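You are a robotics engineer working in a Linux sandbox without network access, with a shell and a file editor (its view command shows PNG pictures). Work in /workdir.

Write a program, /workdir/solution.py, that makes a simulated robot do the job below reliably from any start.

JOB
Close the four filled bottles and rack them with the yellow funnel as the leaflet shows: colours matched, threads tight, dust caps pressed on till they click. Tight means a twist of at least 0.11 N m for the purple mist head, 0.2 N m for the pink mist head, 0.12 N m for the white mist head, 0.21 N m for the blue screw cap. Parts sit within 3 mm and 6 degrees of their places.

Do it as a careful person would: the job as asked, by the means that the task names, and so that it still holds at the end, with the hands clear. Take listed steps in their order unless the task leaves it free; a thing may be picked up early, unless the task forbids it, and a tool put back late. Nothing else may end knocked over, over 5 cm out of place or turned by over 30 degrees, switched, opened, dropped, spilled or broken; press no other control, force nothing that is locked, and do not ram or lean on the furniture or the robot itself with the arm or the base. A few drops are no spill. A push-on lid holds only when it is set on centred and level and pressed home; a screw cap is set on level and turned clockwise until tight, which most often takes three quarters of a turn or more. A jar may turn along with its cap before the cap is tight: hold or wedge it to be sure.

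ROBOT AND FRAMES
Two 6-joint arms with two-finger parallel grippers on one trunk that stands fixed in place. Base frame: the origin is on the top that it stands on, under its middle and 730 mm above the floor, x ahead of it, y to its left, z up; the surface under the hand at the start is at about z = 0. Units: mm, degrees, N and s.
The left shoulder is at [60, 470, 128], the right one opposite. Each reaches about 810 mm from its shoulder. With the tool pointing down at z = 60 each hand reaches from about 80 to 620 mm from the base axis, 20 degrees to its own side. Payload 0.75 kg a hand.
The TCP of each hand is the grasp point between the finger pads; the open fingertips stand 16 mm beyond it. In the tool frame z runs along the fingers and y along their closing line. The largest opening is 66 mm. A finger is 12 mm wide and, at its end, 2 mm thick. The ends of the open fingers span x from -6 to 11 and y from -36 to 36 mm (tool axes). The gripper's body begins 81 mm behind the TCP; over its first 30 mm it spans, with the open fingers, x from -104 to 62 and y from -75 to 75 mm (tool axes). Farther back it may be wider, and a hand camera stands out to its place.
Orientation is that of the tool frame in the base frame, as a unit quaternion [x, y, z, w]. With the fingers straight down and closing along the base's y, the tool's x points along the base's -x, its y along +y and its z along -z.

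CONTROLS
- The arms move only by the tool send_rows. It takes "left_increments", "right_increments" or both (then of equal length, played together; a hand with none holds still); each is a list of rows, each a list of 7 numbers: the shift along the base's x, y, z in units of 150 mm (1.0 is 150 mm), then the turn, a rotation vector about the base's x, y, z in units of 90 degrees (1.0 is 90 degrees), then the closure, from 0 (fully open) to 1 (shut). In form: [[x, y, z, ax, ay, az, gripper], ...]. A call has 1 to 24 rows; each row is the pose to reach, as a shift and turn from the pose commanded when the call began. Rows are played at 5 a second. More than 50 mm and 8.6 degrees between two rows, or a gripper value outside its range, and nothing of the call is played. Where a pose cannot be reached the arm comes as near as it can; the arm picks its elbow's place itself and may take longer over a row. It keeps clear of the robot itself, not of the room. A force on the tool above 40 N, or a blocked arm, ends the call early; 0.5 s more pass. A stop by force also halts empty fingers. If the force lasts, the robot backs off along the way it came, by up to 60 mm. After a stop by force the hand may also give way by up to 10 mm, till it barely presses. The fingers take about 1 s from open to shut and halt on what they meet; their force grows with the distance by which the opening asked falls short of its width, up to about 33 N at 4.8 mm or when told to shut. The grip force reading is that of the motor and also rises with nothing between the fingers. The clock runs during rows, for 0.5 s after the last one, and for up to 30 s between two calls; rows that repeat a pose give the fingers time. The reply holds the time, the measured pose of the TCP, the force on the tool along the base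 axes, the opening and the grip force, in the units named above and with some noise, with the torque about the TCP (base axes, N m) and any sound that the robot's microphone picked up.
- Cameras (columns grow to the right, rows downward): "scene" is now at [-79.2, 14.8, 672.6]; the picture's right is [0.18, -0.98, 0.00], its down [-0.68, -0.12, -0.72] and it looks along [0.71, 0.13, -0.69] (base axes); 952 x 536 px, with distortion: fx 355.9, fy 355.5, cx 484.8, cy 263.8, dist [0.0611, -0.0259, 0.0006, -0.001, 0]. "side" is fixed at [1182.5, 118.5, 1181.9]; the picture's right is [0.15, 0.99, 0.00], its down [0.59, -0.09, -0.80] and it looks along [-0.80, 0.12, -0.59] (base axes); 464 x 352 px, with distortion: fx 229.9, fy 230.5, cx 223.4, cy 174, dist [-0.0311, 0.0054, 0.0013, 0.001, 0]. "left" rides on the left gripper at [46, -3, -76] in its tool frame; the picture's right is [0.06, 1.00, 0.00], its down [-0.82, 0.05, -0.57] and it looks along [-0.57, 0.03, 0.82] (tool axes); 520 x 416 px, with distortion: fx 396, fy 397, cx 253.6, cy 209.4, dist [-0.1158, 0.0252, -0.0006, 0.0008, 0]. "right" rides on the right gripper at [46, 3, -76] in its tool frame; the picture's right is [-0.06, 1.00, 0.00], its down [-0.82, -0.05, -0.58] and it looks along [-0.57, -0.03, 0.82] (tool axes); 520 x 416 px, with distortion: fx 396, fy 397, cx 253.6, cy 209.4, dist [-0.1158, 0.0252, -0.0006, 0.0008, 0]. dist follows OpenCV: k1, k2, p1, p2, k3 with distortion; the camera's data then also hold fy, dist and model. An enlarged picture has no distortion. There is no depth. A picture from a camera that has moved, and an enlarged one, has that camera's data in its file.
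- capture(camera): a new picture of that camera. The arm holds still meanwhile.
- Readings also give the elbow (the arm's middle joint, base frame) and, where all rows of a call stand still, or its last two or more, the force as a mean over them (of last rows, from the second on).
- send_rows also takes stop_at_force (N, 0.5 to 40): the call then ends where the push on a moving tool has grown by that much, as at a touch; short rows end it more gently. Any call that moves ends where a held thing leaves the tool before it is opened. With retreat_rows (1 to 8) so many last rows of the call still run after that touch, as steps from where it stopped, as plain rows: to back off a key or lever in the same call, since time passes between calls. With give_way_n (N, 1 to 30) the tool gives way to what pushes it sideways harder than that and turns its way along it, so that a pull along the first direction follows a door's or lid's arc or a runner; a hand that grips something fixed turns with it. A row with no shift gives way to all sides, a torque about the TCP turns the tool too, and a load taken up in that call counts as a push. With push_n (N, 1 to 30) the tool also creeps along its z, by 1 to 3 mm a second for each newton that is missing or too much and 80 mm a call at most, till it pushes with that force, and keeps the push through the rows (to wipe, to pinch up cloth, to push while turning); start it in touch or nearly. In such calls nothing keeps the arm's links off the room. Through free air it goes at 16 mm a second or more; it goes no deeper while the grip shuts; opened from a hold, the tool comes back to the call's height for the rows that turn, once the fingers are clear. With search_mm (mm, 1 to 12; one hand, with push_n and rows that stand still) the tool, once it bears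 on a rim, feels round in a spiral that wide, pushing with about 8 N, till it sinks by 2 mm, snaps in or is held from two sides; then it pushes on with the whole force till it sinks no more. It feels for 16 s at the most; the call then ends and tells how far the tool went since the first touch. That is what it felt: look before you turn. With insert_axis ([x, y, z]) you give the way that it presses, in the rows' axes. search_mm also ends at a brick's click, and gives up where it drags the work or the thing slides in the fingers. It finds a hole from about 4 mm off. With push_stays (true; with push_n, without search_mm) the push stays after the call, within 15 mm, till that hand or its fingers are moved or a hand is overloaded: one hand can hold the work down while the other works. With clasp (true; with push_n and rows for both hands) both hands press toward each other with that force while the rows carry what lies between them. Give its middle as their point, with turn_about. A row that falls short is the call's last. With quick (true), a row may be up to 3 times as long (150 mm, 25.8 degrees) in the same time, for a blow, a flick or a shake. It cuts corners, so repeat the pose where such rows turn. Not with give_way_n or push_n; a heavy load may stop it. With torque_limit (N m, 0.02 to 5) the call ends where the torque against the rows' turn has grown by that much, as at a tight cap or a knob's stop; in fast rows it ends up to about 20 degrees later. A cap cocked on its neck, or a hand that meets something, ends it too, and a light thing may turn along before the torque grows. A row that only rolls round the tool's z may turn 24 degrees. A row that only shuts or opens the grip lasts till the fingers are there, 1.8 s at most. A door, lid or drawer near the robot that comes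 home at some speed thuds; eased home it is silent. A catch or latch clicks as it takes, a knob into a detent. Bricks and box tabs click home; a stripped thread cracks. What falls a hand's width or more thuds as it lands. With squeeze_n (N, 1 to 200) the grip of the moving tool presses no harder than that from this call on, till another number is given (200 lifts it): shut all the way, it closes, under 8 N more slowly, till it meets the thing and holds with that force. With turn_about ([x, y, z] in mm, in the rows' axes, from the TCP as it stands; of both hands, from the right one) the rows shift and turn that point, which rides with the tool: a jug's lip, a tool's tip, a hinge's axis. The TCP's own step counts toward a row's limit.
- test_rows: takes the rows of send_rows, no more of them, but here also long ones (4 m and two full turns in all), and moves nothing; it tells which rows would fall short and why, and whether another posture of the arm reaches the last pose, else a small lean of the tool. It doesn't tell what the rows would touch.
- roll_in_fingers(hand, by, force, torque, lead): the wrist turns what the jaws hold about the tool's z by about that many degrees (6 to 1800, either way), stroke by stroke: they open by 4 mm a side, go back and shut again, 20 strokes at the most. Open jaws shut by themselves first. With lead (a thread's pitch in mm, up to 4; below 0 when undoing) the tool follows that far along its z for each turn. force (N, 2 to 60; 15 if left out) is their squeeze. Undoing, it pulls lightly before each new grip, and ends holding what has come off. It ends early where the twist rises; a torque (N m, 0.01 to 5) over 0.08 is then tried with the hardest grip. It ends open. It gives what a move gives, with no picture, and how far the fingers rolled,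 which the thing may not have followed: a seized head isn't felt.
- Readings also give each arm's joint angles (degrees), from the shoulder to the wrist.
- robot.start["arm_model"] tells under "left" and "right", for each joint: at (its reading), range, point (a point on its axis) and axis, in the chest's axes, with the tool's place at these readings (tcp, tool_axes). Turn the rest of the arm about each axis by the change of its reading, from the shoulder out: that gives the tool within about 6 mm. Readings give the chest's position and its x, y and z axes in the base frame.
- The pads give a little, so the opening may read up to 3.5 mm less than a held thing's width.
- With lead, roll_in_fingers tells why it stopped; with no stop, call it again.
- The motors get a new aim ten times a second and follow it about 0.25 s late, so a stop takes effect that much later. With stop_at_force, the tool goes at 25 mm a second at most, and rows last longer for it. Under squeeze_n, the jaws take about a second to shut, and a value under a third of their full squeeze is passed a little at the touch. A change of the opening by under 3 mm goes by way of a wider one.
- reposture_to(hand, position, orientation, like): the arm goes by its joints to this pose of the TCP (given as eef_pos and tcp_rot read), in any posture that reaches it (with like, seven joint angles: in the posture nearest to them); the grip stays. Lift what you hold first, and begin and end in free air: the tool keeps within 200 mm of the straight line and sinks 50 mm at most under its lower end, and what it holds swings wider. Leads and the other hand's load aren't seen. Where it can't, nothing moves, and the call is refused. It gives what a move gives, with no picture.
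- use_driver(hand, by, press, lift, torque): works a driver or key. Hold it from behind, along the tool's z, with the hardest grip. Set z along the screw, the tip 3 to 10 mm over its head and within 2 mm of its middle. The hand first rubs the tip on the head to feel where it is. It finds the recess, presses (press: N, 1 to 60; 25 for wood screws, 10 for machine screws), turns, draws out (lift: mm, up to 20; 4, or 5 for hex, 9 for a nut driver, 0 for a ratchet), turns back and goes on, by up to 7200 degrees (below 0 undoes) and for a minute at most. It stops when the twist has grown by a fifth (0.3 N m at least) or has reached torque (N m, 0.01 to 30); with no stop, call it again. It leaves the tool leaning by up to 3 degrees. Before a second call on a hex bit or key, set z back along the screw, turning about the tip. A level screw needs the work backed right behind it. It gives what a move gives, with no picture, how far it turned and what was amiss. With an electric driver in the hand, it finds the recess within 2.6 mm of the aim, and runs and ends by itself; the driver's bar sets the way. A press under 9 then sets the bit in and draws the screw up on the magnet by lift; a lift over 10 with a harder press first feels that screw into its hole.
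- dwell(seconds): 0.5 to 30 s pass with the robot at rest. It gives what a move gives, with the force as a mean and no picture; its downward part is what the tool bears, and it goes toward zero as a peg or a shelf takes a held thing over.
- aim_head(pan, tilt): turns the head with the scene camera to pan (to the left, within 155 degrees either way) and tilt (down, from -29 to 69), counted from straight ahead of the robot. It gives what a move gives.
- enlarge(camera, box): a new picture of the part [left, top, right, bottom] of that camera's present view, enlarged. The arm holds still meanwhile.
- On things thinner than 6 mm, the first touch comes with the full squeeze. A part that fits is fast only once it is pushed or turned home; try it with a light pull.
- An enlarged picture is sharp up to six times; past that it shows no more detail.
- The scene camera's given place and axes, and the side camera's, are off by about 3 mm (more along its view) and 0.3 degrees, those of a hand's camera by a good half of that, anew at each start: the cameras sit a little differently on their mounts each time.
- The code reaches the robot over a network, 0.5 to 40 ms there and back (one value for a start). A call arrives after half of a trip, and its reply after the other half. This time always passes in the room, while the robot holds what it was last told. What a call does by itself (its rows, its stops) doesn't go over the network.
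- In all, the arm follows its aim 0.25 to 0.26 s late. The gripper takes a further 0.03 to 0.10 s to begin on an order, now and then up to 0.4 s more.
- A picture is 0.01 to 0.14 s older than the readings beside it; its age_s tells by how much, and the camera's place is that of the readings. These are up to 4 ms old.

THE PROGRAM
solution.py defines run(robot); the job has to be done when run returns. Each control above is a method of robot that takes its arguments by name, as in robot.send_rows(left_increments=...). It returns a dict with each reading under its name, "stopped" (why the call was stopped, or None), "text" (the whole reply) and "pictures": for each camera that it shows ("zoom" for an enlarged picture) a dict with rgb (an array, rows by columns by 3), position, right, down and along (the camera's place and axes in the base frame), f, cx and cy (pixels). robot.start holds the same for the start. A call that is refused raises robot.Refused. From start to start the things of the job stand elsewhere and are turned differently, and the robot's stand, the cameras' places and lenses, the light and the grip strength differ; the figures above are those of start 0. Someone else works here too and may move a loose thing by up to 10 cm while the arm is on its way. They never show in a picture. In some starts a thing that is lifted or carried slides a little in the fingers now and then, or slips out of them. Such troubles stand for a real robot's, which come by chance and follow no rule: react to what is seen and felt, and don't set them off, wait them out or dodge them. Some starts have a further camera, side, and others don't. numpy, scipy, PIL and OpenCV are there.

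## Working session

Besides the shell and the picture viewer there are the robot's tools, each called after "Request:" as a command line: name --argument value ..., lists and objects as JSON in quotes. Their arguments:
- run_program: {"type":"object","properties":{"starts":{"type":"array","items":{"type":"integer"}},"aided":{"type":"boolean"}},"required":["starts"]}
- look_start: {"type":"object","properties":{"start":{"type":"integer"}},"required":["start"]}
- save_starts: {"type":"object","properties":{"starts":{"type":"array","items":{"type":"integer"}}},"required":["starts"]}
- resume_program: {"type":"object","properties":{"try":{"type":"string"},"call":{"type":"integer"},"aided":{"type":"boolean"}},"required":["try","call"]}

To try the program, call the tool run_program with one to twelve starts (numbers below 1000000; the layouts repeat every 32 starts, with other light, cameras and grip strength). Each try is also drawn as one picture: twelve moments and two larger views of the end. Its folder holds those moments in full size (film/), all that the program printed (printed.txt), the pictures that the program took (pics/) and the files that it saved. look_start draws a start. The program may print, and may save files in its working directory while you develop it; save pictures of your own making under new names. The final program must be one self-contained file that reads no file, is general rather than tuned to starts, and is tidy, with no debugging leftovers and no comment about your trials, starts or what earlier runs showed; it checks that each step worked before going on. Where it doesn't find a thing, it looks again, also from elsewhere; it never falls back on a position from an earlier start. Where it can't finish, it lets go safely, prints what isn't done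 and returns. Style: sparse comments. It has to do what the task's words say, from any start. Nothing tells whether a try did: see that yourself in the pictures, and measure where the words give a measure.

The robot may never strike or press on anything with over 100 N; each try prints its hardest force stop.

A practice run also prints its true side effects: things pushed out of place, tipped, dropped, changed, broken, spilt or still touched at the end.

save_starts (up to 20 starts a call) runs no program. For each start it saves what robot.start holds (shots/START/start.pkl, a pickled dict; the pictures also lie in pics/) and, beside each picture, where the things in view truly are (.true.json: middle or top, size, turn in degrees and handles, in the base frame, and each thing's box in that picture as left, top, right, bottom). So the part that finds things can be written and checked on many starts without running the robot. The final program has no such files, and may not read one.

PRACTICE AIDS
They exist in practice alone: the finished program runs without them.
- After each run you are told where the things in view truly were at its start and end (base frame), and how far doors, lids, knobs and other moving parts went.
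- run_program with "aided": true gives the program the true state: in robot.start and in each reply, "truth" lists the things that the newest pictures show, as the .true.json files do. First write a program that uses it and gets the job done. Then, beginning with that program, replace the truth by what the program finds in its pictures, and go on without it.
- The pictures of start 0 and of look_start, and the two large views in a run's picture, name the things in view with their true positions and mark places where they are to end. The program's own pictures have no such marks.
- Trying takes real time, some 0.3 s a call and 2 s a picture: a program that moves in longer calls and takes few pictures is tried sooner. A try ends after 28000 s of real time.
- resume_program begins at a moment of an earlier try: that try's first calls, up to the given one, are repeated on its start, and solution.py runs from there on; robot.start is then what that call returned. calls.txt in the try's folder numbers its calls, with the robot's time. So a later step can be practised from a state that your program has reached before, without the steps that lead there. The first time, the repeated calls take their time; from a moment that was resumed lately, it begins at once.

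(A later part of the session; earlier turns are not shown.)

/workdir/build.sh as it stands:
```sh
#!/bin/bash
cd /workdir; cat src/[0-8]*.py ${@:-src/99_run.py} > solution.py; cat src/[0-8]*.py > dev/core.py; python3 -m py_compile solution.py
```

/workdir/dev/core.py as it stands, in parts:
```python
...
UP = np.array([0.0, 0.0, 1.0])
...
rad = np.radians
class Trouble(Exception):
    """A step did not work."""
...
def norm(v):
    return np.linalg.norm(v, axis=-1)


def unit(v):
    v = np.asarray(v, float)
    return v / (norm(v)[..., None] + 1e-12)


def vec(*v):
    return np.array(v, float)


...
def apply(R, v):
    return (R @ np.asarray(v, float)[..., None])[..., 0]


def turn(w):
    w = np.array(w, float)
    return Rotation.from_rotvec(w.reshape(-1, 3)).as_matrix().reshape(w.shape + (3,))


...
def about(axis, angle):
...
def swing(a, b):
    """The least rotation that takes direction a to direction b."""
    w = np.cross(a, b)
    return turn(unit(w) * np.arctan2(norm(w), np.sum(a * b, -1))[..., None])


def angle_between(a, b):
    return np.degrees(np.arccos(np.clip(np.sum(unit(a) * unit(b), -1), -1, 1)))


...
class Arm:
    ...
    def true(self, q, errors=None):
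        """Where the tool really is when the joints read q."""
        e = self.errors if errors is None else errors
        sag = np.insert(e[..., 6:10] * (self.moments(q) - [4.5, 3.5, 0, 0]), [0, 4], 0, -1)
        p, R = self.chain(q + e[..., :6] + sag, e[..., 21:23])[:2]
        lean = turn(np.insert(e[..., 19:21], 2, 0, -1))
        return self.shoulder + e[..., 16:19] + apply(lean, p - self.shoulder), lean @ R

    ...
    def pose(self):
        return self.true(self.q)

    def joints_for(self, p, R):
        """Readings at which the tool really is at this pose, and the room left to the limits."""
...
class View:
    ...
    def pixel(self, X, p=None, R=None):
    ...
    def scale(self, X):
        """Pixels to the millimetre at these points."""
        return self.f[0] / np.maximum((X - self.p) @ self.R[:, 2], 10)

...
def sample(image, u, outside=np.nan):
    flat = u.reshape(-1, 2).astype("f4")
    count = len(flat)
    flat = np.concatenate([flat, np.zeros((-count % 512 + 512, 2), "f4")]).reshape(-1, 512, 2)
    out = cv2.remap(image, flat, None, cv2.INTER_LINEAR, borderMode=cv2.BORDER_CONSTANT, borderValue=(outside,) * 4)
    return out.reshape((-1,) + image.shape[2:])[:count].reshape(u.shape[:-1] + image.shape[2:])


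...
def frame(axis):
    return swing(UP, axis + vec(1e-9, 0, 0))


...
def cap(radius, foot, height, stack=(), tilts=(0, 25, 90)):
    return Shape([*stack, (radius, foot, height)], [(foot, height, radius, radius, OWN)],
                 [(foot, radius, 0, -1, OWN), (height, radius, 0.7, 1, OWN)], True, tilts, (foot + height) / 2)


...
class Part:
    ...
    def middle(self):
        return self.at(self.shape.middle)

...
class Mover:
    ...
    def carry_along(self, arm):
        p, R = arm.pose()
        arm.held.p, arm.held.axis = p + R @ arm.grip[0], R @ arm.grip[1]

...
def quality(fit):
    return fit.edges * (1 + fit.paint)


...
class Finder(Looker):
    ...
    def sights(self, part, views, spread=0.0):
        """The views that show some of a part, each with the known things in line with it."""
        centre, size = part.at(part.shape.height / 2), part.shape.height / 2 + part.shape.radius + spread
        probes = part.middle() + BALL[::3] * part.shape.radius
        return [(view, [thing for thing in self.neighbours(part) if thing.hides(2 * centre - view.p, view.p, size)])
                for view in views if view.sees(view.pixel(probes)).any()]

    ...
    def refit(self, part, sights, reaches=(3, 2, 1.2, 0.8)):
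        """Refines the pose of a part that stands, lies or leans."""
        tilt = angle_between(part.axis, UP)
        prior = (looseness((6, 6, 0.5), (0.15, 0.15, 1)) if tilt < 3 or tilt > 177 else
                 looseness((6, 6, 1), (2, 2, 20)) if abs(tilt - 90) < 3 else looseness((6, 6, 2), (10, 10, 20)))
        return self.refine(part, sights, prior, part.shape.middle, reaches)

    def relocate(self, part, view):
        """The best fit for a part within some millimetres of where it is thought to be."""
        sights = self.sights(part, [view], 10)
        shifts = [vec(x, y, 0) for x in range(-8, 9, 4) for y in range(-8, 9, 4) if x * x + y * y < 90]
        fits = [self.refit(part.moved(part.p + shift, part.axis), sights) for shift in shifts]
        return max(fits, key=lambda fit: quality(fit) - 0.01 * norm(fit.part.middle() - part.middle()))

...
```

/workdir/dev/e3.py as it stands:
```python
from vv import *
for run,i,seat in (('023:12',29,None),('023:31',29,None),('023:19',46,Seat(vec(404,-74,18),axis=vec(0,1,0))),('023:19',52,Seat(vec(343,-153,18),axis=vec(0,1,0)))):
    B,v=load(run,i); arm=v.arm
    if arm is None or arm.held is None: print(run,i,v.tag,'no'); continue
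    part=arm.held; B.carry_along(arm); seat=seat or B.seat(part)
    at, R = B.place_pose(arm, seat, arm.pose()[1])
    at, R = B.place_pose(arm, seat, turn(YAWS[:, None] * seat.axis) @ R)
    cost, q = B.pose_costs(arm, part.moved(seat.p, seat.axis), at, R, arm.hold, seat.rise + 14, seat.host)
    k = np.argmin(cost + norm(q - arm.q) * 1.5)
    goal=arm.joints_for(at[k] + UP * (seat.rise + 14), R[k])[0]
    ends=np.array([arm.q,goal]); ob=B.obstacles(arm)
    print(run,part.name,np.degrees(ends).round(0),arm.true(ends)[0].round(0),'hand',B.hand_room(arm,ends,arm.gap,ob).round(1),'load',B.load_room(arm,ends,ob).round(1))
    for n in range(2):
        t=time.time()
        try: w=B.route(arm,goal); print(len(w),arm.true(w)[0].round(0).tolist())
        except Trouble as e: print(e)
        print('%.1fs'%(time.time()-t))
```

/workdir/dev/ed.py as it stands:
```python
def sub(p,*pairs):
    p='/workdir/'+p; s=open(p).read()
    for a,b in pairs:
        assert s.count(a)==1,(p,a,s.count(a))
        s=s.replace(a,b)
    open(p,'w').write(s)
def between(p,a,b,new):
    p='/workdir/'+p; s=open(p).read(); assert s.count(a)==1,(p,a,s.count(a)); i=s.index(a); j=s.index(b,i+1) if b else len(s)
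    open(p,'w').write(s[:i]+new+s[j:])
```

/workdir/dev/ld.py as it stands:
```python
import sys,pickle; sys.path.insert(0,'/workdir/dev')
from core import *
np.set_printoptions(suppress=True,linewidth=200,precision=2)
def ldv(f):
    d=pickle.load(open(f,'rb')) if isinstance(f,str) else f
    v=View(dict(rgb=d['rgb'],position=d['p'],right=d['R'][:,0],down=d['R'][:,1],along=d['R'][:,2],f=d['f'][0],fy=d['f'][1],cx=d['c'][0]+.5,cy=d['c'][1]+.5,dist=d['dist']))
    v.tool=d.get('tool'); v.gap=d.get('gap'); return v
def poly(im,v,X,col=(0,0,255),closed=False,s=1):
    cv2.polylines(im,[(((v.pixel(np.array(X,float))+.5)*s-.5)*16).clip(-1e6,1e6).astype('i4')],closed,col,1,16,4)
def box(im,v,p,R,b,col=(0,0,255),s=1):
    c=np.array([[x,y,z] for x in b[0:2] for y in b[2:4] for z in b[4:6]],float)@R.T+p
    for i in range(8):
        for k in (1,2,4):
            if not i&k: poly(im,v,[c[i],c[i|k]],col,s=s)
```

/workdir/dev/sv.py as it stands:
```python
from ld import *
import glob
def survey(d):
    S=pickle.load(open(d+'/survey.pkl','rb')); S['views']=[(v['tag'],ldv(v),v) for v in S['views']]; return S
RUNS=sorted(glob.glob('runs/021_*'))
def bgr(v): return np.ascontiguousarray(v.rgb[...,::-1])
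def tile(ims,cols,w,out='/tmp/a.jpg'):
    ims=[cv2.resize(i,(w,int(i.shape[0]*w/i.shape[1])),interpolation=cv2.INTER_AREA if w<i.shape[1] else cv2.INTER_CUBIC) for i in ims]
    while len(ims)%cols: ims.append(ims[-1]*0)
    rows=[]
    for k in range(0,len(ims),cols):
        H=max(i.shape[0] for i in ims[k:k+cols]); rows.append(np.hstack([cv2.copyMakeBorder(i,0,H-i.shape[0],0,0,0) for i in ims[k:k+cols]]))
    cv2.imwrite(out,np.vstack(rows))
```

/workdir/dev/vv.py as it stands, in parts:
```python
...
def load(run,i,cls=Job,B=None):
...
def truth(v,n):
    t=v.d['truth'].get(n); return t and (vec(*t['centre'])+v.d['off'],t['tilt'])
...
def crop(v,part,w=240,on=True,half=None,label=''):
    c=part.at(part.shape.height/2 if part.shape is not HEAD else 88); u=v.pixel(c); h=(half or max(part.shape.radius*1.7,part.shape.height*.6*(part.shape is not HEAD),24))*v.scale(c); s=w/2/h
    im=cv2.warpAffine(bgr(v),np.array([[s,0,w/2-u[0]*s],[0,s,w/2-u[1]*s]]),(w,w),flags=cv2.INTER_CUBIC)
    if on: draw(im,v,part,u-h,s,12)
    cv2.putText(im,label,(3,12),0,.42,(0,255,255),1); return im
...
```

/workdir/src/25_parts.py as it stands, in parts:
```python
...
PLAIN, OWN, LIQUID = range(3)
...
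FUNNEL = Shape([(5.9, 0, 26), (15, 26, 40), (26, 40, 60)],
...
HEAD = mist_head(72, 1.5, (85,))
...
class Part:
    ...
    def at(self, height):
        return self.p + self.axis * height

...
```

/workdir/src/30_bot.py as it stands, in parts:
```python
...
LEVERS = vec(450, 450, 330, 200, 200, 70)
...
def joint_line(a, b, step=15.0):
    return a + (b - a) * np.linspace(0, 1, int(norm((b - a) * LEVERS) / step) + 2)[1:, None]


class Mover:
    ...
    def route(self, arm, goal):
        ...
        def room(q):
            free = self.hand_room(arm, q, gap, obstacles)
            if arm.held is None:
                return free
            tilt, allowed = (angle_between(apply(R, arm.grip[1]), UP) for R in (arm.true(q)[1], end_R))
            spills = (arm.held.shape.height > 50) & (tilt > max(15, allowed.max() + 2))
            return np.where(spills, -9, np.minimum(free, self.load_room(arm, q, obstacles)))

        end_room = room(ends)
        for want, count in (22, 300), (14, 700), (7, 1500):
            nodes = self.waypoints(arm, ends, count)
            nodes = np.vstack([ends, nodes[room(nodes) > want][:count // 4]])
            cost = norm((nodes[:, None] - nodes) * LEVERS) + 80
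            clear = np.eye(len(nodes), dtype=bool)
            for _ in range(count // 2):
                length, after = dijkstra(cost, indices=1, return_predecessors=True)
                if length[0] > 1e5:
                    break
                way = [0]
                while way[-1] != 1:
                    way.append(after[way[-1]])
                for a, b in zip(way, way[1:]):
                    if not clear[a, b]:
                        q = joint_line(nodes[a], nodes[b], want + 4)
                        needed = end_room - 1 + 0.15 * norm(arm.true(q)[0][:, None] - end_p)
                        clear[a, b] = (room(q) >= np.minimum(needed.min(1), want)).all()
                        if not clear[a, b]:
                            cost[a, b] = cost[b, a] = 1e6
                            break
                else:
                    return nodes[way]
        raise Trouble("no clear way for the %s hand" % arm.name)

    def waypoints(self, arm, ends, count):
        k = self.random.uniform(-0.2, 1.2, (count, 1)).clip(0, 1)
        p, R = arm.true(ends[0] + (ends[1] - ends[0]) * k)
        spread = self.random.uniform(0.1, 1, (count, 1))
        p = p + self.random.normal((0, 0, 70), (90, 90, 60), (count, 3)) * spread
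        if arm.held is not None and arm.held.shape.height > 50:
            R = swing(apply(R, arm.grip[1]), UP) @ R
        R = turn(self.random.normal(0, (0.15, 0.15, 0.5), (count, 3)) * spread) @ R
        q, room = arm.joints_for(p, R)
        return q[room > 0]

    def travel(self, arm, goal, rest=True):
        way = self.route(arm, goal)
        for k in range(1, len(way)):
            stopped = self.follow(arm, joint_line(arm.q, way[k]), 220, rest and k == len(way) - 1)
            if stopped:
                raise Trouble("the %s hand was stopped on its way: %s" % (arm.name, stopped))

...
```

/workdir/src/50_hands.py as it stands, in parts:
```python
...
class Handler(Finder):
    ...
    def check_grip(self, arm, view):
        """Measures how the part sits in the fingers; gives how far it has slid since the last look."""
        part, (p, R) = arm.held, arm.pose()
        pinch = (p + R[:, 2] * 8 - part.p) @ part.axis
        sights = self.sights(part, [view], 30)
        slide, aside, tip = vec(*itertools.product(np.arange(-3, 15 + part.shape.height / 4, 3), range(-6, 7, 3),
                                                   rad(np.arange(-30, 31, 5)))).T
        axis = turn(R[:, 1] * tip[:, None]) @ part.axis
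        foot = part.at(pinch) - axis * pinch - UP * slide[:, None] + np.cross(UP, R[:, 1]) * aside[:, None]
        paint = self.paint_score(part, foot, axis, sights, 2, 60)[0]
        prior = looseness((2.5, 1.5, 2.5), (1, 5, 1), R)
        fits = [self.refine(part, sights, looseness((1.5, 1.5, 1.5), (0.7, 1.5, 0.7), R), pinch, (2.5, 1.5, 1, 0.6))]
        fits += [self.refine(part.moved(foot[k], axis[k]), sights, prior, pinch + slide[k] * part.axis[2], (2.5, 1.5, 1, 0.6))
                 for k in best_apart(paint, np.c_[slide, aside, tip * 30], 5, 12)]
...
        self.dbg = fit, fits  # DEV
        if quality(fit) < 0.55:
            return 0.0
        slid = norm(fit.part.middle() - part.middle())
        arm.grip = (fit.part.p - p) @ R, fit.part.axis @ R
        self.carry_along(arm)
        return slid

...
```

```bash
cd /workdir && grep -n "throat" src/25_parts.py | head -5 && cat > /tmp/ed1.py <<'E'
from ed import *
sub('src/25_parts.py',
('''               [(0, 24, 5.1, 5.9, OWN), (24, 54, 5.9, 26, OWN), (54, 60, 26, 26, OWN)], [(60, 26, 0, 1, OWN)],
               True, (0, 68, 180), 50)''',
'''               [(0, 24, 5.1, 5.9, OWN), (24, 55.3, 5.9, 25.6, OWN), (55.3, 60, 25.6, 25.6, OWN)],
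               [(55.3, 25.6, 0, -1, OWN), (60, 25.6, 0, 1, OWN)], True, (0, 68, 180), 50, (24, 4.2))'''))
sub('src/50_hands.py',
('''        fit = max(fits, key=lambda fit: quality(fit) - 0.15 * (fit is not fits[0]))
''','''        fit = max(fits, key=lambda fit: quality(fit) * (1.3 if fit is fits[0] else 1) + 0.1 * (fit is fits[0]))
'''))
E
./py /tmp/ed1.py && ./build.sh && cat > dev/e6.py <<'E'
from vv import *
import collections
rows=collections.defaultdict(list); t0=time.time()
for run in sorted(glob.glob('runs/023_start*'))[int(sys.argv[1])::2]:
  for i in range(11,len(glob.glob(run+'/v/*'))+1):
    d=pickle.load(open(run+'/v/%03d.pkl'%i,'rb'))
    if not d['tag'].startswith('pick') or d['camera']=='scene' or not any(a['held'] for a in d['arms']): continue
    B,v=load(run,i); a=v.arm; P=a.held; B.carry_along(a); t=truth(v,P.name)
    if t is None or norm(P.at(P.shape.height/2)-t[0])>2.6 or abs(angle_between(P.axis,UP)-t[1])>2.5: continue
    g=a.grip; p0,ax0=P.p.copy(),P.axis.copy(); p,R=a.pose()
    for k,(sl,tp) in enumerate(((0,0),(4,0),(9,0),(0,8),(0,-20))):
        T=about(1,rad(tp)); c=vec(0,0,8); a.grip=(T@(g[0]-c)+c+UP@R*sl,T@g[1]); B.carry_along(a)
        B.check_grip(a,v); f,fits=B.dbg
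        rows[P.name.split()[-1]+('R' if 'refill' in P.name else ''),k].append((norm((P.p-p0)[:2]),abs((P.p-p0)[2]),quality(fits[0]),max(quality(x) for x in fits[1:]) if len(fits)>1 else 0,f is not fits[0]))
    if time.time()-t0>500: break
for k in sorted(rows):
    r=np.array(rows[k]); print(k,len(r),'xy med %.1f max %.1f | z med %.1f max %.1f | q0 %.2f..%.2f alt %.2f..%.2f ratio %.2f..%.2f | took alt %d'%(np.median(r[:,0]),r[:,0].max(),np.median(r[:,1]),r[:,1].max(),r[:,2].min(),r[:,2].max(),r[:,3].min(),r[:,3].max(),(r[:,3]/r[:,2]).min(),(r[:,3]/r[:,2]).max(),r[:,4].sum()))
E
(T=570 ./py dev/e6.py 0 > /tmp/o0 &  T=570 ./py dev/e6.py 1 > /tmp/o1; wait; cat /tmp/o0; echo; cat /tmp/o1)
```

```text
13:    A throat (height, radius) is an inner rim that shows through the open top."""
15:    def __init__(self, stack, walls=(), rims=(), opaque=False, tilts=(0,), middle=None, throat=None):
35:        if throat:
36:            marks += [(*throat[::-1], 0, a, 1, 0, 1, PLAIN) for a in np.linspace(0, 2 * np.pi, 24, False)]
('bottle', 0) 19 xy med 0.4 max 0.8 | z med 0.3 max 1.6 | q0 0.85..1.53 alt 0.60..1.52 ratio 0.72..1.17 | took alt 0
('bottle', 1) 19 xy med 0.5 max 2.1 | z med 3.1 max 7.3 | q0 0.46..1.38 alt 0.64..1.47 ratio 0.94..2.78 | took alt 6
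('bottle', 2) 19 xy med 0.9 max 4.5 | z med 1.9 max 20.7 | q0 0.35..1.09 alt 0.55..1.54 ratio 1.27..3.75 | took alt 17
('bottle', 3) 19 xy med 0.6 max 6.9 | z med 1.3 max 6.1 | q0 0.34..0.76 alt 0.46..1.57 ratio 0.67..3.63 | took alt 18
('bottle', 4) 19 xy med 0.5 max 5.1 | z med 1.7 max 35.9 | q0 0.29..0.60 alt 0.61..1.54 ratio 1.58..4.88 | took alt 19
('bottleR', 0) 5 xy med 0.5 max 1.6 | z med 0.4 max 0.9 | q0 0.77..1.15 alt 0.74..1.13 ratio 0.81..1.02 | took alt 0
('bottleR', 1) 5 xy med 0.5 max 1.9 | z med 3.5 max 4.0 | q0 0.54..1.06 alt 0.60..1.17 ratio 0.88..1.12 | took alt 0
('bottleR', 2) 5 xy med 1.3 max 2.3 | z med 7.3 max 8.4 | q0 0.43..1.04 alt 0.79..1.13 ratio 1.03..1.84 | took alt 3
('bottleR', 3) 5 xy med 0.6 max 2.2 | z med 1.3 max 2.0 | q0 0.22..0.48 alt 0.85..1.18 ratio 1.75..3.82 | took alt 5
('bottleR', 4) 5 xy med 1.3 max 2.6 | z med 3.9 max 28.5 | q0 0.21..0.35 alt 0.59..1.13 ratio 1.85..5.29 | took alt 5
('cap', 0) 9 xy med 0.2 max 0.6 | z med 0.3 max 1.6 | q0 0.98..1.68 alt 0.85..1.68 ratio 0.71..1.34 | took alt 0
('cap', 1) 9 xy med 1.3 max 3.7 | z med 2.4 max 3.4 | q0 0.21..1.31 alt 0.85..1.68 ratio 1.00..6.80 | took alt 6
('cap', 2) 9 xy med 2.3 max 7.5 | z med 3.2 max 8.8 | q0 0.00..0.85 alt 0.85..1.66 ratio 1.34..inf | took alt 8
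('cap', 3) 9 xy med 0.2 max 4.9 | z med 0.6 max 3.4 | q0 0.38..1.68 alt 0.66..1.67 ratio 0.84..3.76 | took alt 3
('cap', 4) 9 xy med 0.8 max 4.2 | z med 0.5 max 5.1 | q0 0.09..1.68 alt 0.54..1.68 ratio 1.00..9.65 | took alt 6
('funnel', 0) 6 xy med 0.4 max 1.2 | z med 0.3 max 0.6 | q0 1.18..1.34 alt 1.23..1.35 ratio 0.95..1.05 | took alt 0
('funnel', 1) 6 xy med 1.0 max 2.0 | z med 1.7 max 2.6 | q0 0.94..1.32 alt 1.20..1.35 ratio 0.96..1.42 | took alt 1
('funnel', 2) 6 xy med 0.5 max 1.6 | z med 0.6 max 1.0 | q0 0.39..0.69 alt 1.23..1.33 ratio 1.94..3.32 | took alt 6
('funnel', 3) 6 xy med 0.5 max 1.2 | z med 0.7 max 1.1 | q0 0.52..0.84 alt 1.23..1.34 ratio 1.56..2.34 | took alt 6
('funnel', 4) 6 xy med 0.5 max 1.7 | z med 0.5 max 1.1 | q0 0.31..0.41 alt 1.20..1.35 ratio 3.21..4.36 | took alt 6

('bottle', 0) 13 xy med 0.6 max 0.9 | z med 0.4 max 1.0 | q0 0.92..1.63 alt 0.68..1.69 ratio 0.74..1.22 | took alt 0
('bottle', 1) 13 xy med 1.0 max 9.0 | z med 2.9 max 4.1 | q0 0.44..1.59 alt 0.71..1.60 ratio 1.01..2.26 | took alt 4
('bottle', 2) 13 xy med 0.5 max 1.1 | z med 1.2 max 9.0 | q0 0.40..0.77 alt 0.51..1.64 ratio 1.27..3.20 | took alt 12
('bottle', 3) 13 xy med 0.5 max 6.1 | z med 1.5 max 15.8 | q0 0.32..0.96 alt 0.61..1.68 ratio 1.43..3.72 | took alt 13
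('bottle', 4) 13 xy med 0.7 max 9.7 | z med 1.9 max 7.9 | q0 0.20..0.63 alt 0.74..1.68 ratio 2.09..6.82 | took alt 13
('bottleR', 0) 4 xy med 0.7 max 0.9 | z med 0.4 max 0.6 | q0 0.85..1.07 alt 0.51..1.12 ratio 0.56..1.06 | took alt 0
('bottleR', 1) 4 xy med 0.7 max 1.1 | z med 3.0 max 3.8 | q0 0.50..1.12 alt 0.88..1.12 ratio 1.00..1.79 | took alt 1
('bottleR', 2) 4 xy med 0.9 max 1.0 | z med 8.5 max 9.2 | q0 0.62..0.83 alt 0.71..1.20 ratio 1.00..1.73 | took alt 1
('bottleR', 3) 4 xy med 3.1 max 9.4 | z med 1.8 max 10.8 | q0 0.27..0.64 alt 0.56..1.14 ratio 0.89..4.27 | took alt 3
('bottleR', 4) 4 xy med 2.5 max 25.8 | z med 1.7 max 4.4 | q0 0.14..0.56 alt 0.71..1.10 ratio 1.32..7.68 | took alt 3
('cap', 0) 5 xy med 0.4 max 0.9 | z med 0.2 max 3.1 | q0 0.98..1.68 alt 0.95..1.69 ratio 0.86..1.73 | took alt 1
('cap', 1) 5 xy med 1.0 max 5.6 | z med 3.6 max 9.1 | q0 0.22..1.60 alt 0.85..1.68 ratio 0.85..6.09 | took alt 3
('cap', 2) 5 xy med 1.1 max 2.0 | z med 1.0 max 3.6 | q0 0.09..0.82 alt 0.90..1.68 ratio 2.05..10.51 | took alt 5
('cap', 3) 5 xy med 0.4 max 2.2 | z med 0.6 max 2.9 | q0 0.59..1.68 alt 0.92..1.68 ratio 1.00..2.66 | took alt 3
('cap', 4) 5 xy med 2.0 max 4.4 | z med 3.2 max 5.9 | q0 0.29..1.68 alt 0.59..1.68 ratio 1.00..3.42 | took alt 3
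('funnel', 0) 4 xy med 0.4 max 0.6 | z med 0.1 max 0.6 | q0 1.09..1.46 alt 1.19..1.46 ratio 0.92..1.11 | took alt 0
('funnel', 1) 4 xy med 0.8 max 1.0 | z med 1.9 max 2.4 | q0 0.95..1.29 alt 1.16..1.46 ratio 0.92..1.29 | took alt 0
('funnel', 2) 4 xy med 0.7 max 1.4 | z med 0.7 max 1.0 | q0 0.31..0.64 alt 1.19..1.46 ratio 2.06..3.83 | took alt 4
('funnel', 3) 4 xy med 0.6 max 1.2 | z med 0.6 max 1.0 | q0 0.47..0.83 alt 1.21..1.46 ratio 1.62..2.62 | took alt 4
('funnel', 4) 4 xy med 0.7 max 0.9 | z med 0.7 max 1.6 | q0 0.28..0.47 alt 1.20..1.46 ratio 3.13..4.58 | took alt 4/workdir/dev/e6.py:17: RuntimeWarning: divide by zero encountered in divide
  r=np.array(rows[k]); print(k,len(r),'xy med %.1f max %.1f | z med %.1f max %.1f | q0 %.2f..%.2f alt %.2f..%.2f ratio %.2f..%.2f | took alt %d'%(np.median(r[:,0]),r[:,0].max(),np.median(r[:,1]),r[:,1].max(),r[:,2].min(),r[:,2].max(),r[:,3].min(),r[:,3].max(),(r[:,3]/r[:,2]).min(),(r[:,3]/r[:,2]).max(),r[:,4].sum()))
```

```bash
cd /workdir && grep -n "ends\|blue" runs/022_start14/out.txt | cut -c1-150 | head -12; cat > dev/e2.py <<'E'
from vv import *
ims=[]
for run,i in (('023:1',12),('023:6',12),('023:10',12),('023:19',18),('023:10',24)):
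    B,v=load(run,i); P=B.parts[v.tag[5:]]; f=B.relocate(P,v); im=crop(v,f.part,375,False,17); ims.append(np.clip(im*(220/np.percentile(im,98)),0,255).astype('u1'))
for i in range(11,30):
    B,v=load('022:14',i)
    if v.arm and 'blue' in v.tag and len(ims)<12: P=B.parts['blue screw cap']; im=crop(v,P,375,False,22,'%d %s'%(i,v.tag)); ims.append(np.clip(im*(220/np.percentile(im,98)),0,255).astype('u1'))
tile(ims,4,375)
E
./py dev/e2.py
```

```text
4:29|76  ends blue screw cap v12 [1.0 -0.1 0.0] -> [1.0 -0.1 0.0] [nan nan]
5:29|76 ASIDE blue screw cap to [316 -32 21] [0.0 1.0 0.0]
6:29|76 PICK blue screw cap [260 -21 12] [1.0 -0.1 0.0] right tilt -90 low 1.5 cost 39 w138
16:55|119  ends blue screw cap v20 [0.0 1.0 0.0] -> [0.0 1.0 0.0] [nan nan]
17:55|119 ASIDE blue screw cap to [316 -25 8] [0.0 0.0 1.0]
18:55|119 PICK blue screw cap [317 -32 20] [0.0 1.0 0.0] left tilt -50 low 3.5 cost 60 w215
29:83|167  ends blue screw cap v27 [0.0 0.0 1.0] -> [0.0 0.0 1.0] [nan nan]
30:88|179  ends white dust cap v29 [-0.6 0.8 0.0] -> [-0.6 0.8 0.0] [nan nan]
33:90|190   glance v30 blue screw cap moved [-1.9 -8.4 0.2] e[-1 0 -1] t0/180
44:114|222  ends white dust cap v37 [0.0 1.0 0.0] -> [0.0 1.0 0.0] [nan nan]
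56:139|259  ends white dust cap v44 [0.0 0.0 1.0] -> [0.0 0.0 1.0] [nan nan]
```

View /tmp/a.jpg

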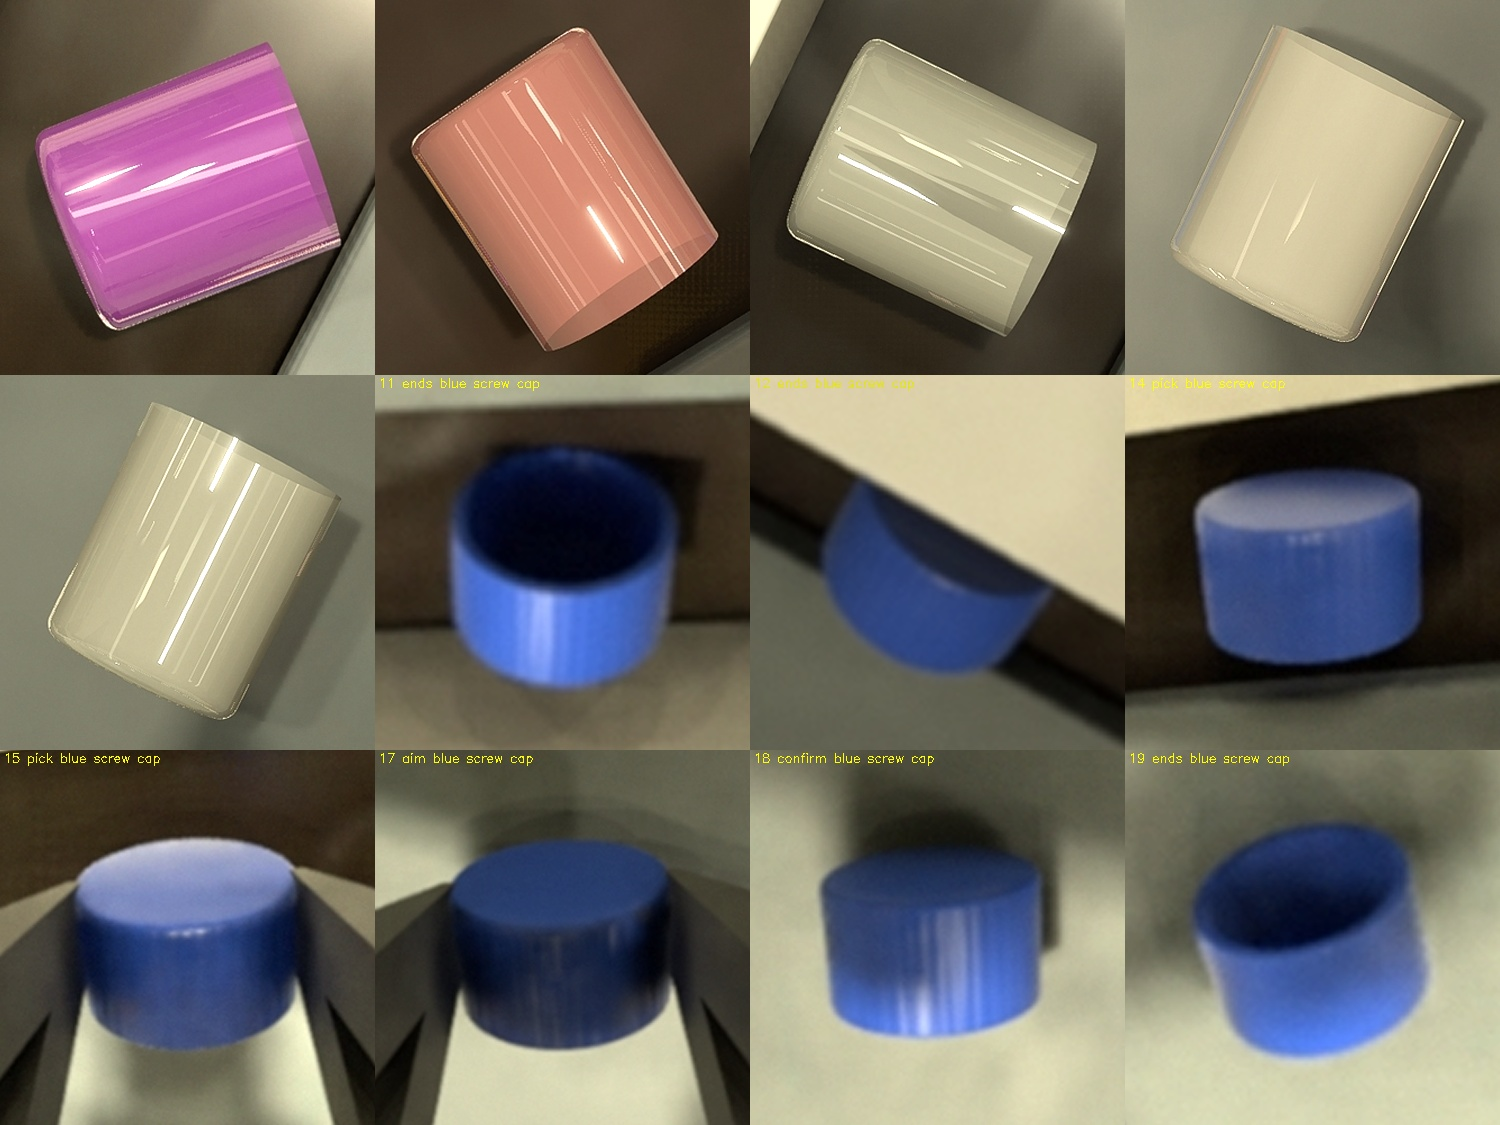

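```bash
cd /workdir && cat > dev/e7.py <<'E'
from vv import *
def roundness(cap, view, end):
    radius, height = cap.shape.radius, cap.shape.height * (end > 0)
    grain = np.sqrt(norm(np.concatenate(np.gradient(cv2.GaussianBlur(view.soft, (0, 0), 0.7), axis=(0, 1)), -1))).astype("f4")
    around = about(2, np.linspace(0, 2 * np.pi, 120))[:, :, 0]
    side = unit(np.cross(cap.axis, view.p - cap.p)) * radius
    size = view.scale(cap.p)
    total = 0
    for rounding, sign in (RHO, 1), (0, -1):
        rings = [(radius - rounding * (1 - np.cos(a)), height - end * rounding * (1 - np.sin(a))) for a in rad(range(0, 91, 15))]
        X = np.concatenate([around * r + UP * z for r, z in rings + [(radius, height - end * 9)]]) @ frame(cap.axis).T + cap.p
        drawn = np.zeros(grain.shape, "u1")
        cv2.polylines(drawn, [cv2.convexHull((view.pixel(X) * 16).astype("i4"))], True, 255, 1, cv2.LINE_AA, 4)
        drawn = cv2.GaussianBlur(drawn.astype("f4"), (0, 0), 0.8)
        for u in view.pixel(cap.at(height - end * 0.5) + np.array([side, -side]) * 0.95):
            patches = [cv2.getRectSubPix(image, (int(size * width),) * 2, tuple(u)) for image, width in ((grain, W+1.8), (drawn, W))]
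            total += sign * cv2.matchTemplate(*patches, cv2.TM_CCOEFF_NORMED).max()
    return total
S=[];ims=[]
for run,i in (('023:1',12),('023:1',21),('023:6',12),('023:6',22),('023:8',12),('023:8',24),('023:10',12),('023:19',18),('023:10',24),('023:31',16),('023:31',21)):
    B,v=load(run,i); P=B.parts[v.tag[5:]]; f=B.relocate(P,v); f=B.refit(f.part,B.sights(f.part,[v]),(1,.6,.4)); S.append((f.part,v))
    im=crop(v,f.part,250,True,17,'%s %.0f'%(run,angle_between(f.part.axis,v.p-f.part.middle()))); u=v.pixel(f.part.at(11)); d=unit(v.pixel(f.part.at(20))-u)*50+125; cv2.arrowedLine(im,(125,125),(int(d[0]),int(d[1])),(0,255,0),2); ims.append(im)
for RHO in 1.2,1.6:
  for W in 3,4:
    print(RHO,W,' '.join('%5.2f/%5.2f'%(roundness(P,v,1),roundness(P,v,-1)) for P,v in S))
tile(ims,6,250)
E
./py dev/e7.py
```

```text
1.2 3  0.17/-0.29 -0.36/ 0.09  0.36/-0.13  0.33/-0.14  0.26/-0.15  0.20/-0.07  0.33/-0.21  0.27/-0.15  0.07/-0.19  0.18/-0.08 -0.10/ 0.10
1.2 4  0.12/-0.20 -0.29/ 0.07  0.34/-0.08  0.27/-0.11  0.29/-0.16  0.16/-0.06  0.32/-0.20  0.21/-0.10  0.08/-0.12  0.12/-0.07  0.03/ 0.05
1.6 3  0.14/-0.38 -0.43/ 0.08  0.43/-0.22  0.34/-0.23  0.31/-0.26  0.20/-0.12  0.39/-0.37  0.34/-0.25  0.09/-0.29  0.19/-0.20 -0.16/ 0.09
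1.6 4  0.09/-0.28 -0.37/ 0.07  0.42/-0.19  0.28/-0.19  0.34/-0.25  0.18/-0.10  0.37/-0.31  0.25/-0.21  0.08/-0.22  0.15/-0.12  0.07/ 0.06
```

View /tmp/a.jpg

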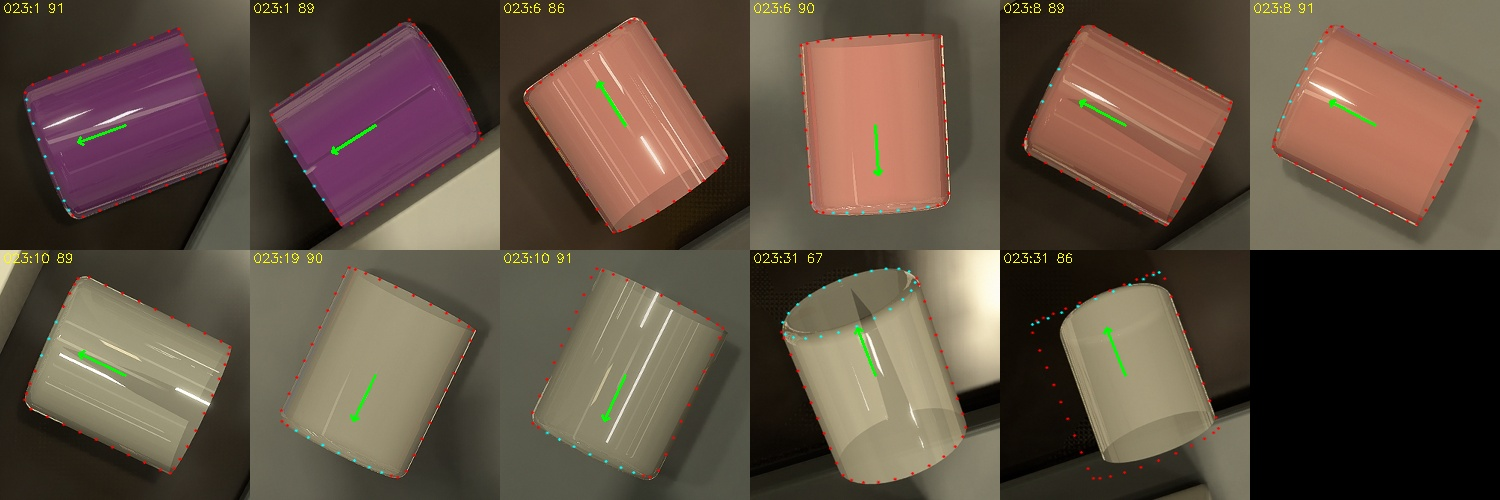

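```bash
cd /workdir && cat > dev/e2.py <<'E'
from vv import *
ims=[]
def hollow(cap,view):
    around = about(2, np.linspace(0, 2 * np.pi, 40))[:, :, 0] * cap.shape.radius
    top=cap.p+UP*cap.shape.height*(cap.axis[2]>0)
    centre, ring = (np.nanmedian(sample(view.tones, view.pixel(top + np.concatenate([around * k for k in ks]))), 0) for ks in ((0.2, 0.4, 0.55), (0.88, 0.92)))
    return norm(centre - ring)
for run,i,n in (('022:14',25,'blue screw cap'),('022:14',26,'blue screw cap'),('022:14',27,'blue screw cap'),('022:14',30,'blue screw cap'),('023:0',7,'blue screw cap'),('023:1',35,0),('023:1',53,0),('023:6',30,0),('023:8',32,0),('023:10',32,0),('023:19',29,0),('023:19',28,0)):
    B,v=load(run,i); P=B.parts[n or v.tag[5:]]; t=truth(v,P.name); P.axis=UP; P.p=t[0]*(1,1,0)+UP*8 if t else P.p; f=B.relocate(P,v)
    im=crop(v,f.part,250,True,22,'%s %d %.2f*%.2f h%.2f'%(run,i,f.paint,f.edges,hollow(f.part,v))); ims.append(im)
tile(ims,6,250)
E
./py dev/e2.py
```

```text
(no output)
```

View /tmp/a.jpg

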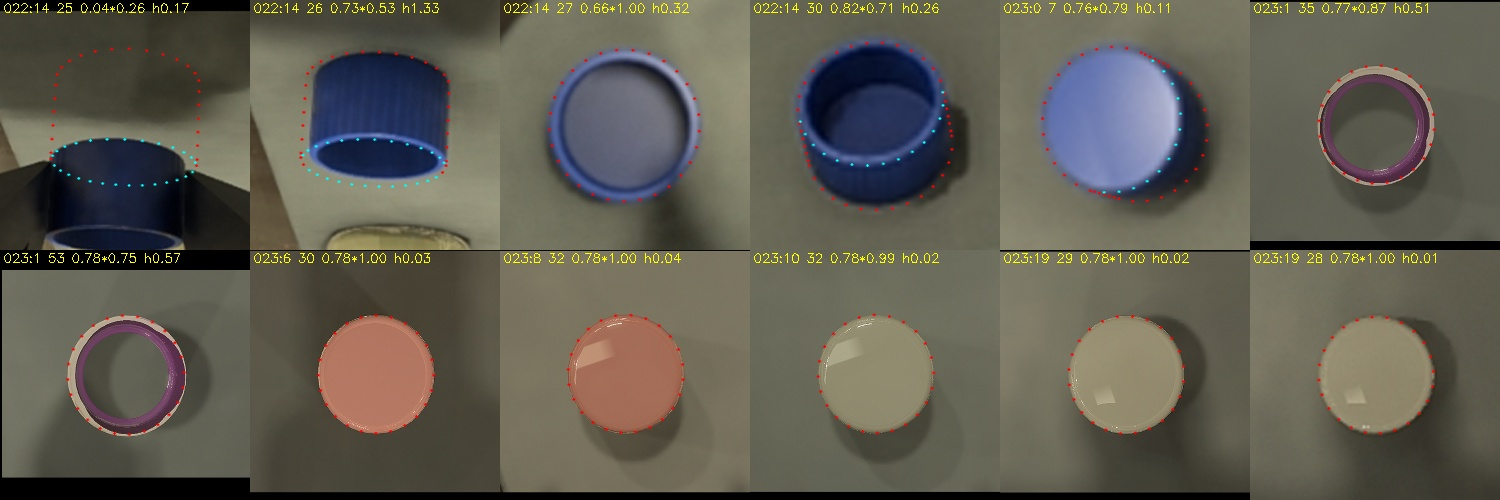

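```bash
cd /workdir && cat > /tmp/ed1.py <<'E'
from ed import *
between('src/30_bot.py','        end_room = room(ends)','    def travel(', '''        end_room = room(ends)
        for want, count in (20, 120), (12, 400), (6, 800):
            nodes = self.waypoints(arm, ends, count)
            nodes = np.vstack([ends, nodes[room(nodes) > want][:20 + count // 6]])
            spans = (nodes - nodes[:, None]) * LEVERS
            cost = norm(spans) + 80
            clear = np.eye(len(nodes), dtype=bool)
            for _ in range(count // 3):
                length, after = dijkstra(cost, indices=1, return_predecessors=True)
                if length[0] > 1e5:
                    break
                way = [0]
                while way[-1] != 1:
                    way.append(after[way[-1]])
                for a, b in zip(way, way[1:]):
                    if not clear[a, b]:
                        q = joint_line(nodes[a], nodes[b], want + 4)
                        needed = end_room - 1 + 0.12 * norm(arm.true(q)[0][:, None] - end_p)
                        spare = room(q) - np.minimum(needed.min(1), want)
                        clear[a, b] = spare.min() >= 0
                        if not clear[a, b]:
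                            to_bad = ((q[spare.argmin()] - nodes) * LEVERS)[:, None]
                            k = (np.sum(to_bad * spans, -1) / (norm(spans) ** 2 + 1e-9)).clip(0, 1)
                            cost[(norm(to_bad - spans * k[..., None]) < min(1 - 2 * spare.min(), 50)) & ~clear] = 1e6
                            break
                else:
                    return nodes[way]
        raise Trouble("no clear way for the %s hand" % arm.name)

    def waypoints(self, arm, ends, count):
        """Joints for poses above both ends, and for random ones between them."""
        k = np.r_[np.arange(24)[:, None] % 2, self.random.uniform(-0.2, 1.2, (count, 1)).clip(0, 1)]
        p, R = arm.true(ends[0] + (ends[1] - ends[0]) * k)
        spread = self.random.uniform(0.1, 1, k.shape) * (np.arange(len(k)) >= 24)[:, None]
        p = p + self.random.normal((0, 0, 90), (90, 90, 60), p.shape) * spread
        lifts = np.tile(np.repeat([35, 70, 105, 140, 190, 250], 2), 2)[:, None]
        p[:24] += lifts * (UP + unit((arm.shoulder - p[:24]) * (1, 1, 0)) * np.repeat([0, 0.4], 12)[:, None])
        if arm.held is not None and not arm.held.shape.opaque:
            R[24:] = swing(apply(R[24:], arm.grip[1]), UP) @ R[24:]
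        q, room = arm.joints_for(p, turn(self.random.normal(0, (0.15, 0.15, 0.5), p.shape) * spread) @ R)
        return q[room > 0]

''')
sub('src/30_bot.py',('spills = (arm.held.shape.height > 50) & (tilt','spills = (not arm.held.shape.opaque) & (tilt'))
E
cat dev/ed.py; ./py /tmp/ed1.py && ./build.sh && grep -n "def travel" -B3 -A3 src/30_bot.py && ./py dev/e3.py
```

```text
def sub(p,*pairs):
    p='/workdir/'+p; s=open(p).read()
    for a,b in pairs:
        assert s.count(a)==1,(p,a,s.count(a))
        s=s.replace(a,b)
    open(p,'w').write(s)
def between(p,a,b,new):
    p='/workdir/'+p; s=open(p).read(); assert s.count(a)==1,(p,a,s.count(a)); i=s.index(a); j=s.index(b,i+1) if b else len(s)
    open(p,'w').write(s[:i]+new+s[j:])
220-        q, room = arm.joints_for(p, turn(self.random.normal(0, (0.15, 0.15, 0.5), p.shape) * spread) @ R)
221-        return q[room > 0]
222-
223:    def travel(self, arm, goal, rest=True):
224-        way = self.route(arm, goal)
225-        for k in range(1, len(way)):
226-            stopped = self.follow(arm, joint_line(arm.q, way[k]), 220, rest and k == len(way) - 1)
023:12 pink-banded bottle [[-41.  42.  56.  -9.  62.  35.]
 [-71.  42.  53. -15.  69.  54.]] [[502.  58.  78.]
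 [210. -98.  94.]] hand [29.5 22.9] load [30. 14.]
3 [[502.0, 58.0, 78.0], [429.0, 126.0, 328.0], [210.0, -98.0, 94.0]]
0.2s
3 [[502.0, 58.0, 78.0], [429.0, 126.0, 328.0], [210.0, -98.0, 94.0]]
0.1s
023:31 purple-banded bottle [[19. 21. 90. -4. 68. 49.]
 [70. 15. 97. -4. 68. 50.]] [[ 492. -341.   79.]
 [ 217.  -92.   94.]] hand [30. 30.] load [30. 14.]
3 [[492.0, -341.0, 79.0], [419.0, -363.0, 269.0], [217.0, -92.0, 94.0]]
0.1s
3 [[492.0, -341.0, 79.0], [419.0, -363.0, 269.0], [217.0, -92.0, 94.0]]
0.1s
023:19 pink dust cap [[  21.   27.   86.   15.   74. -160.]
 [  55.   44.   59.  -12.   81.  152.]] [[ 454. -267.   55.]
 [ 402.  -59.   44.]] hand [14.9 17.3] load [25.5 14.7]
5 [[454.0, -267.0, 55.0], [472.0, -285.0, 75.0], [483.0, -261.0, 151.0], [353.0, -117.0, 234.0], [402.0, -59.0, 44.0]]
0.3s
4 [[454.0, -267.0, 55.0], [454.0, -267.0, 160.0], [353.0, -117.0, 234.0], [402.0, -59.0, 44.0]]
0.3s
023:19 pink dust cap [[ 20.  35.  74.   5.  90.  12.]
 [ 57.  16. 108. -24.  47.  77.]] [[ 465. -304.   55.]
 [ 338. -142.   43.]] hand [20.3 18. ] load [30.  14.6]
4 [[465.0, -304.0, 55.0], [480.0, -302.0, 149.0], [338.0, -142.0, 183.0], [338.0, -142.0, 43.0]]
0.2s
4 [[465.0, -304.0, 55.0], [465.0, -304.0, 90.0], [338.0, -142.0, 293.0], [338.0, -142.0, 43.0]]
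0.3s
```

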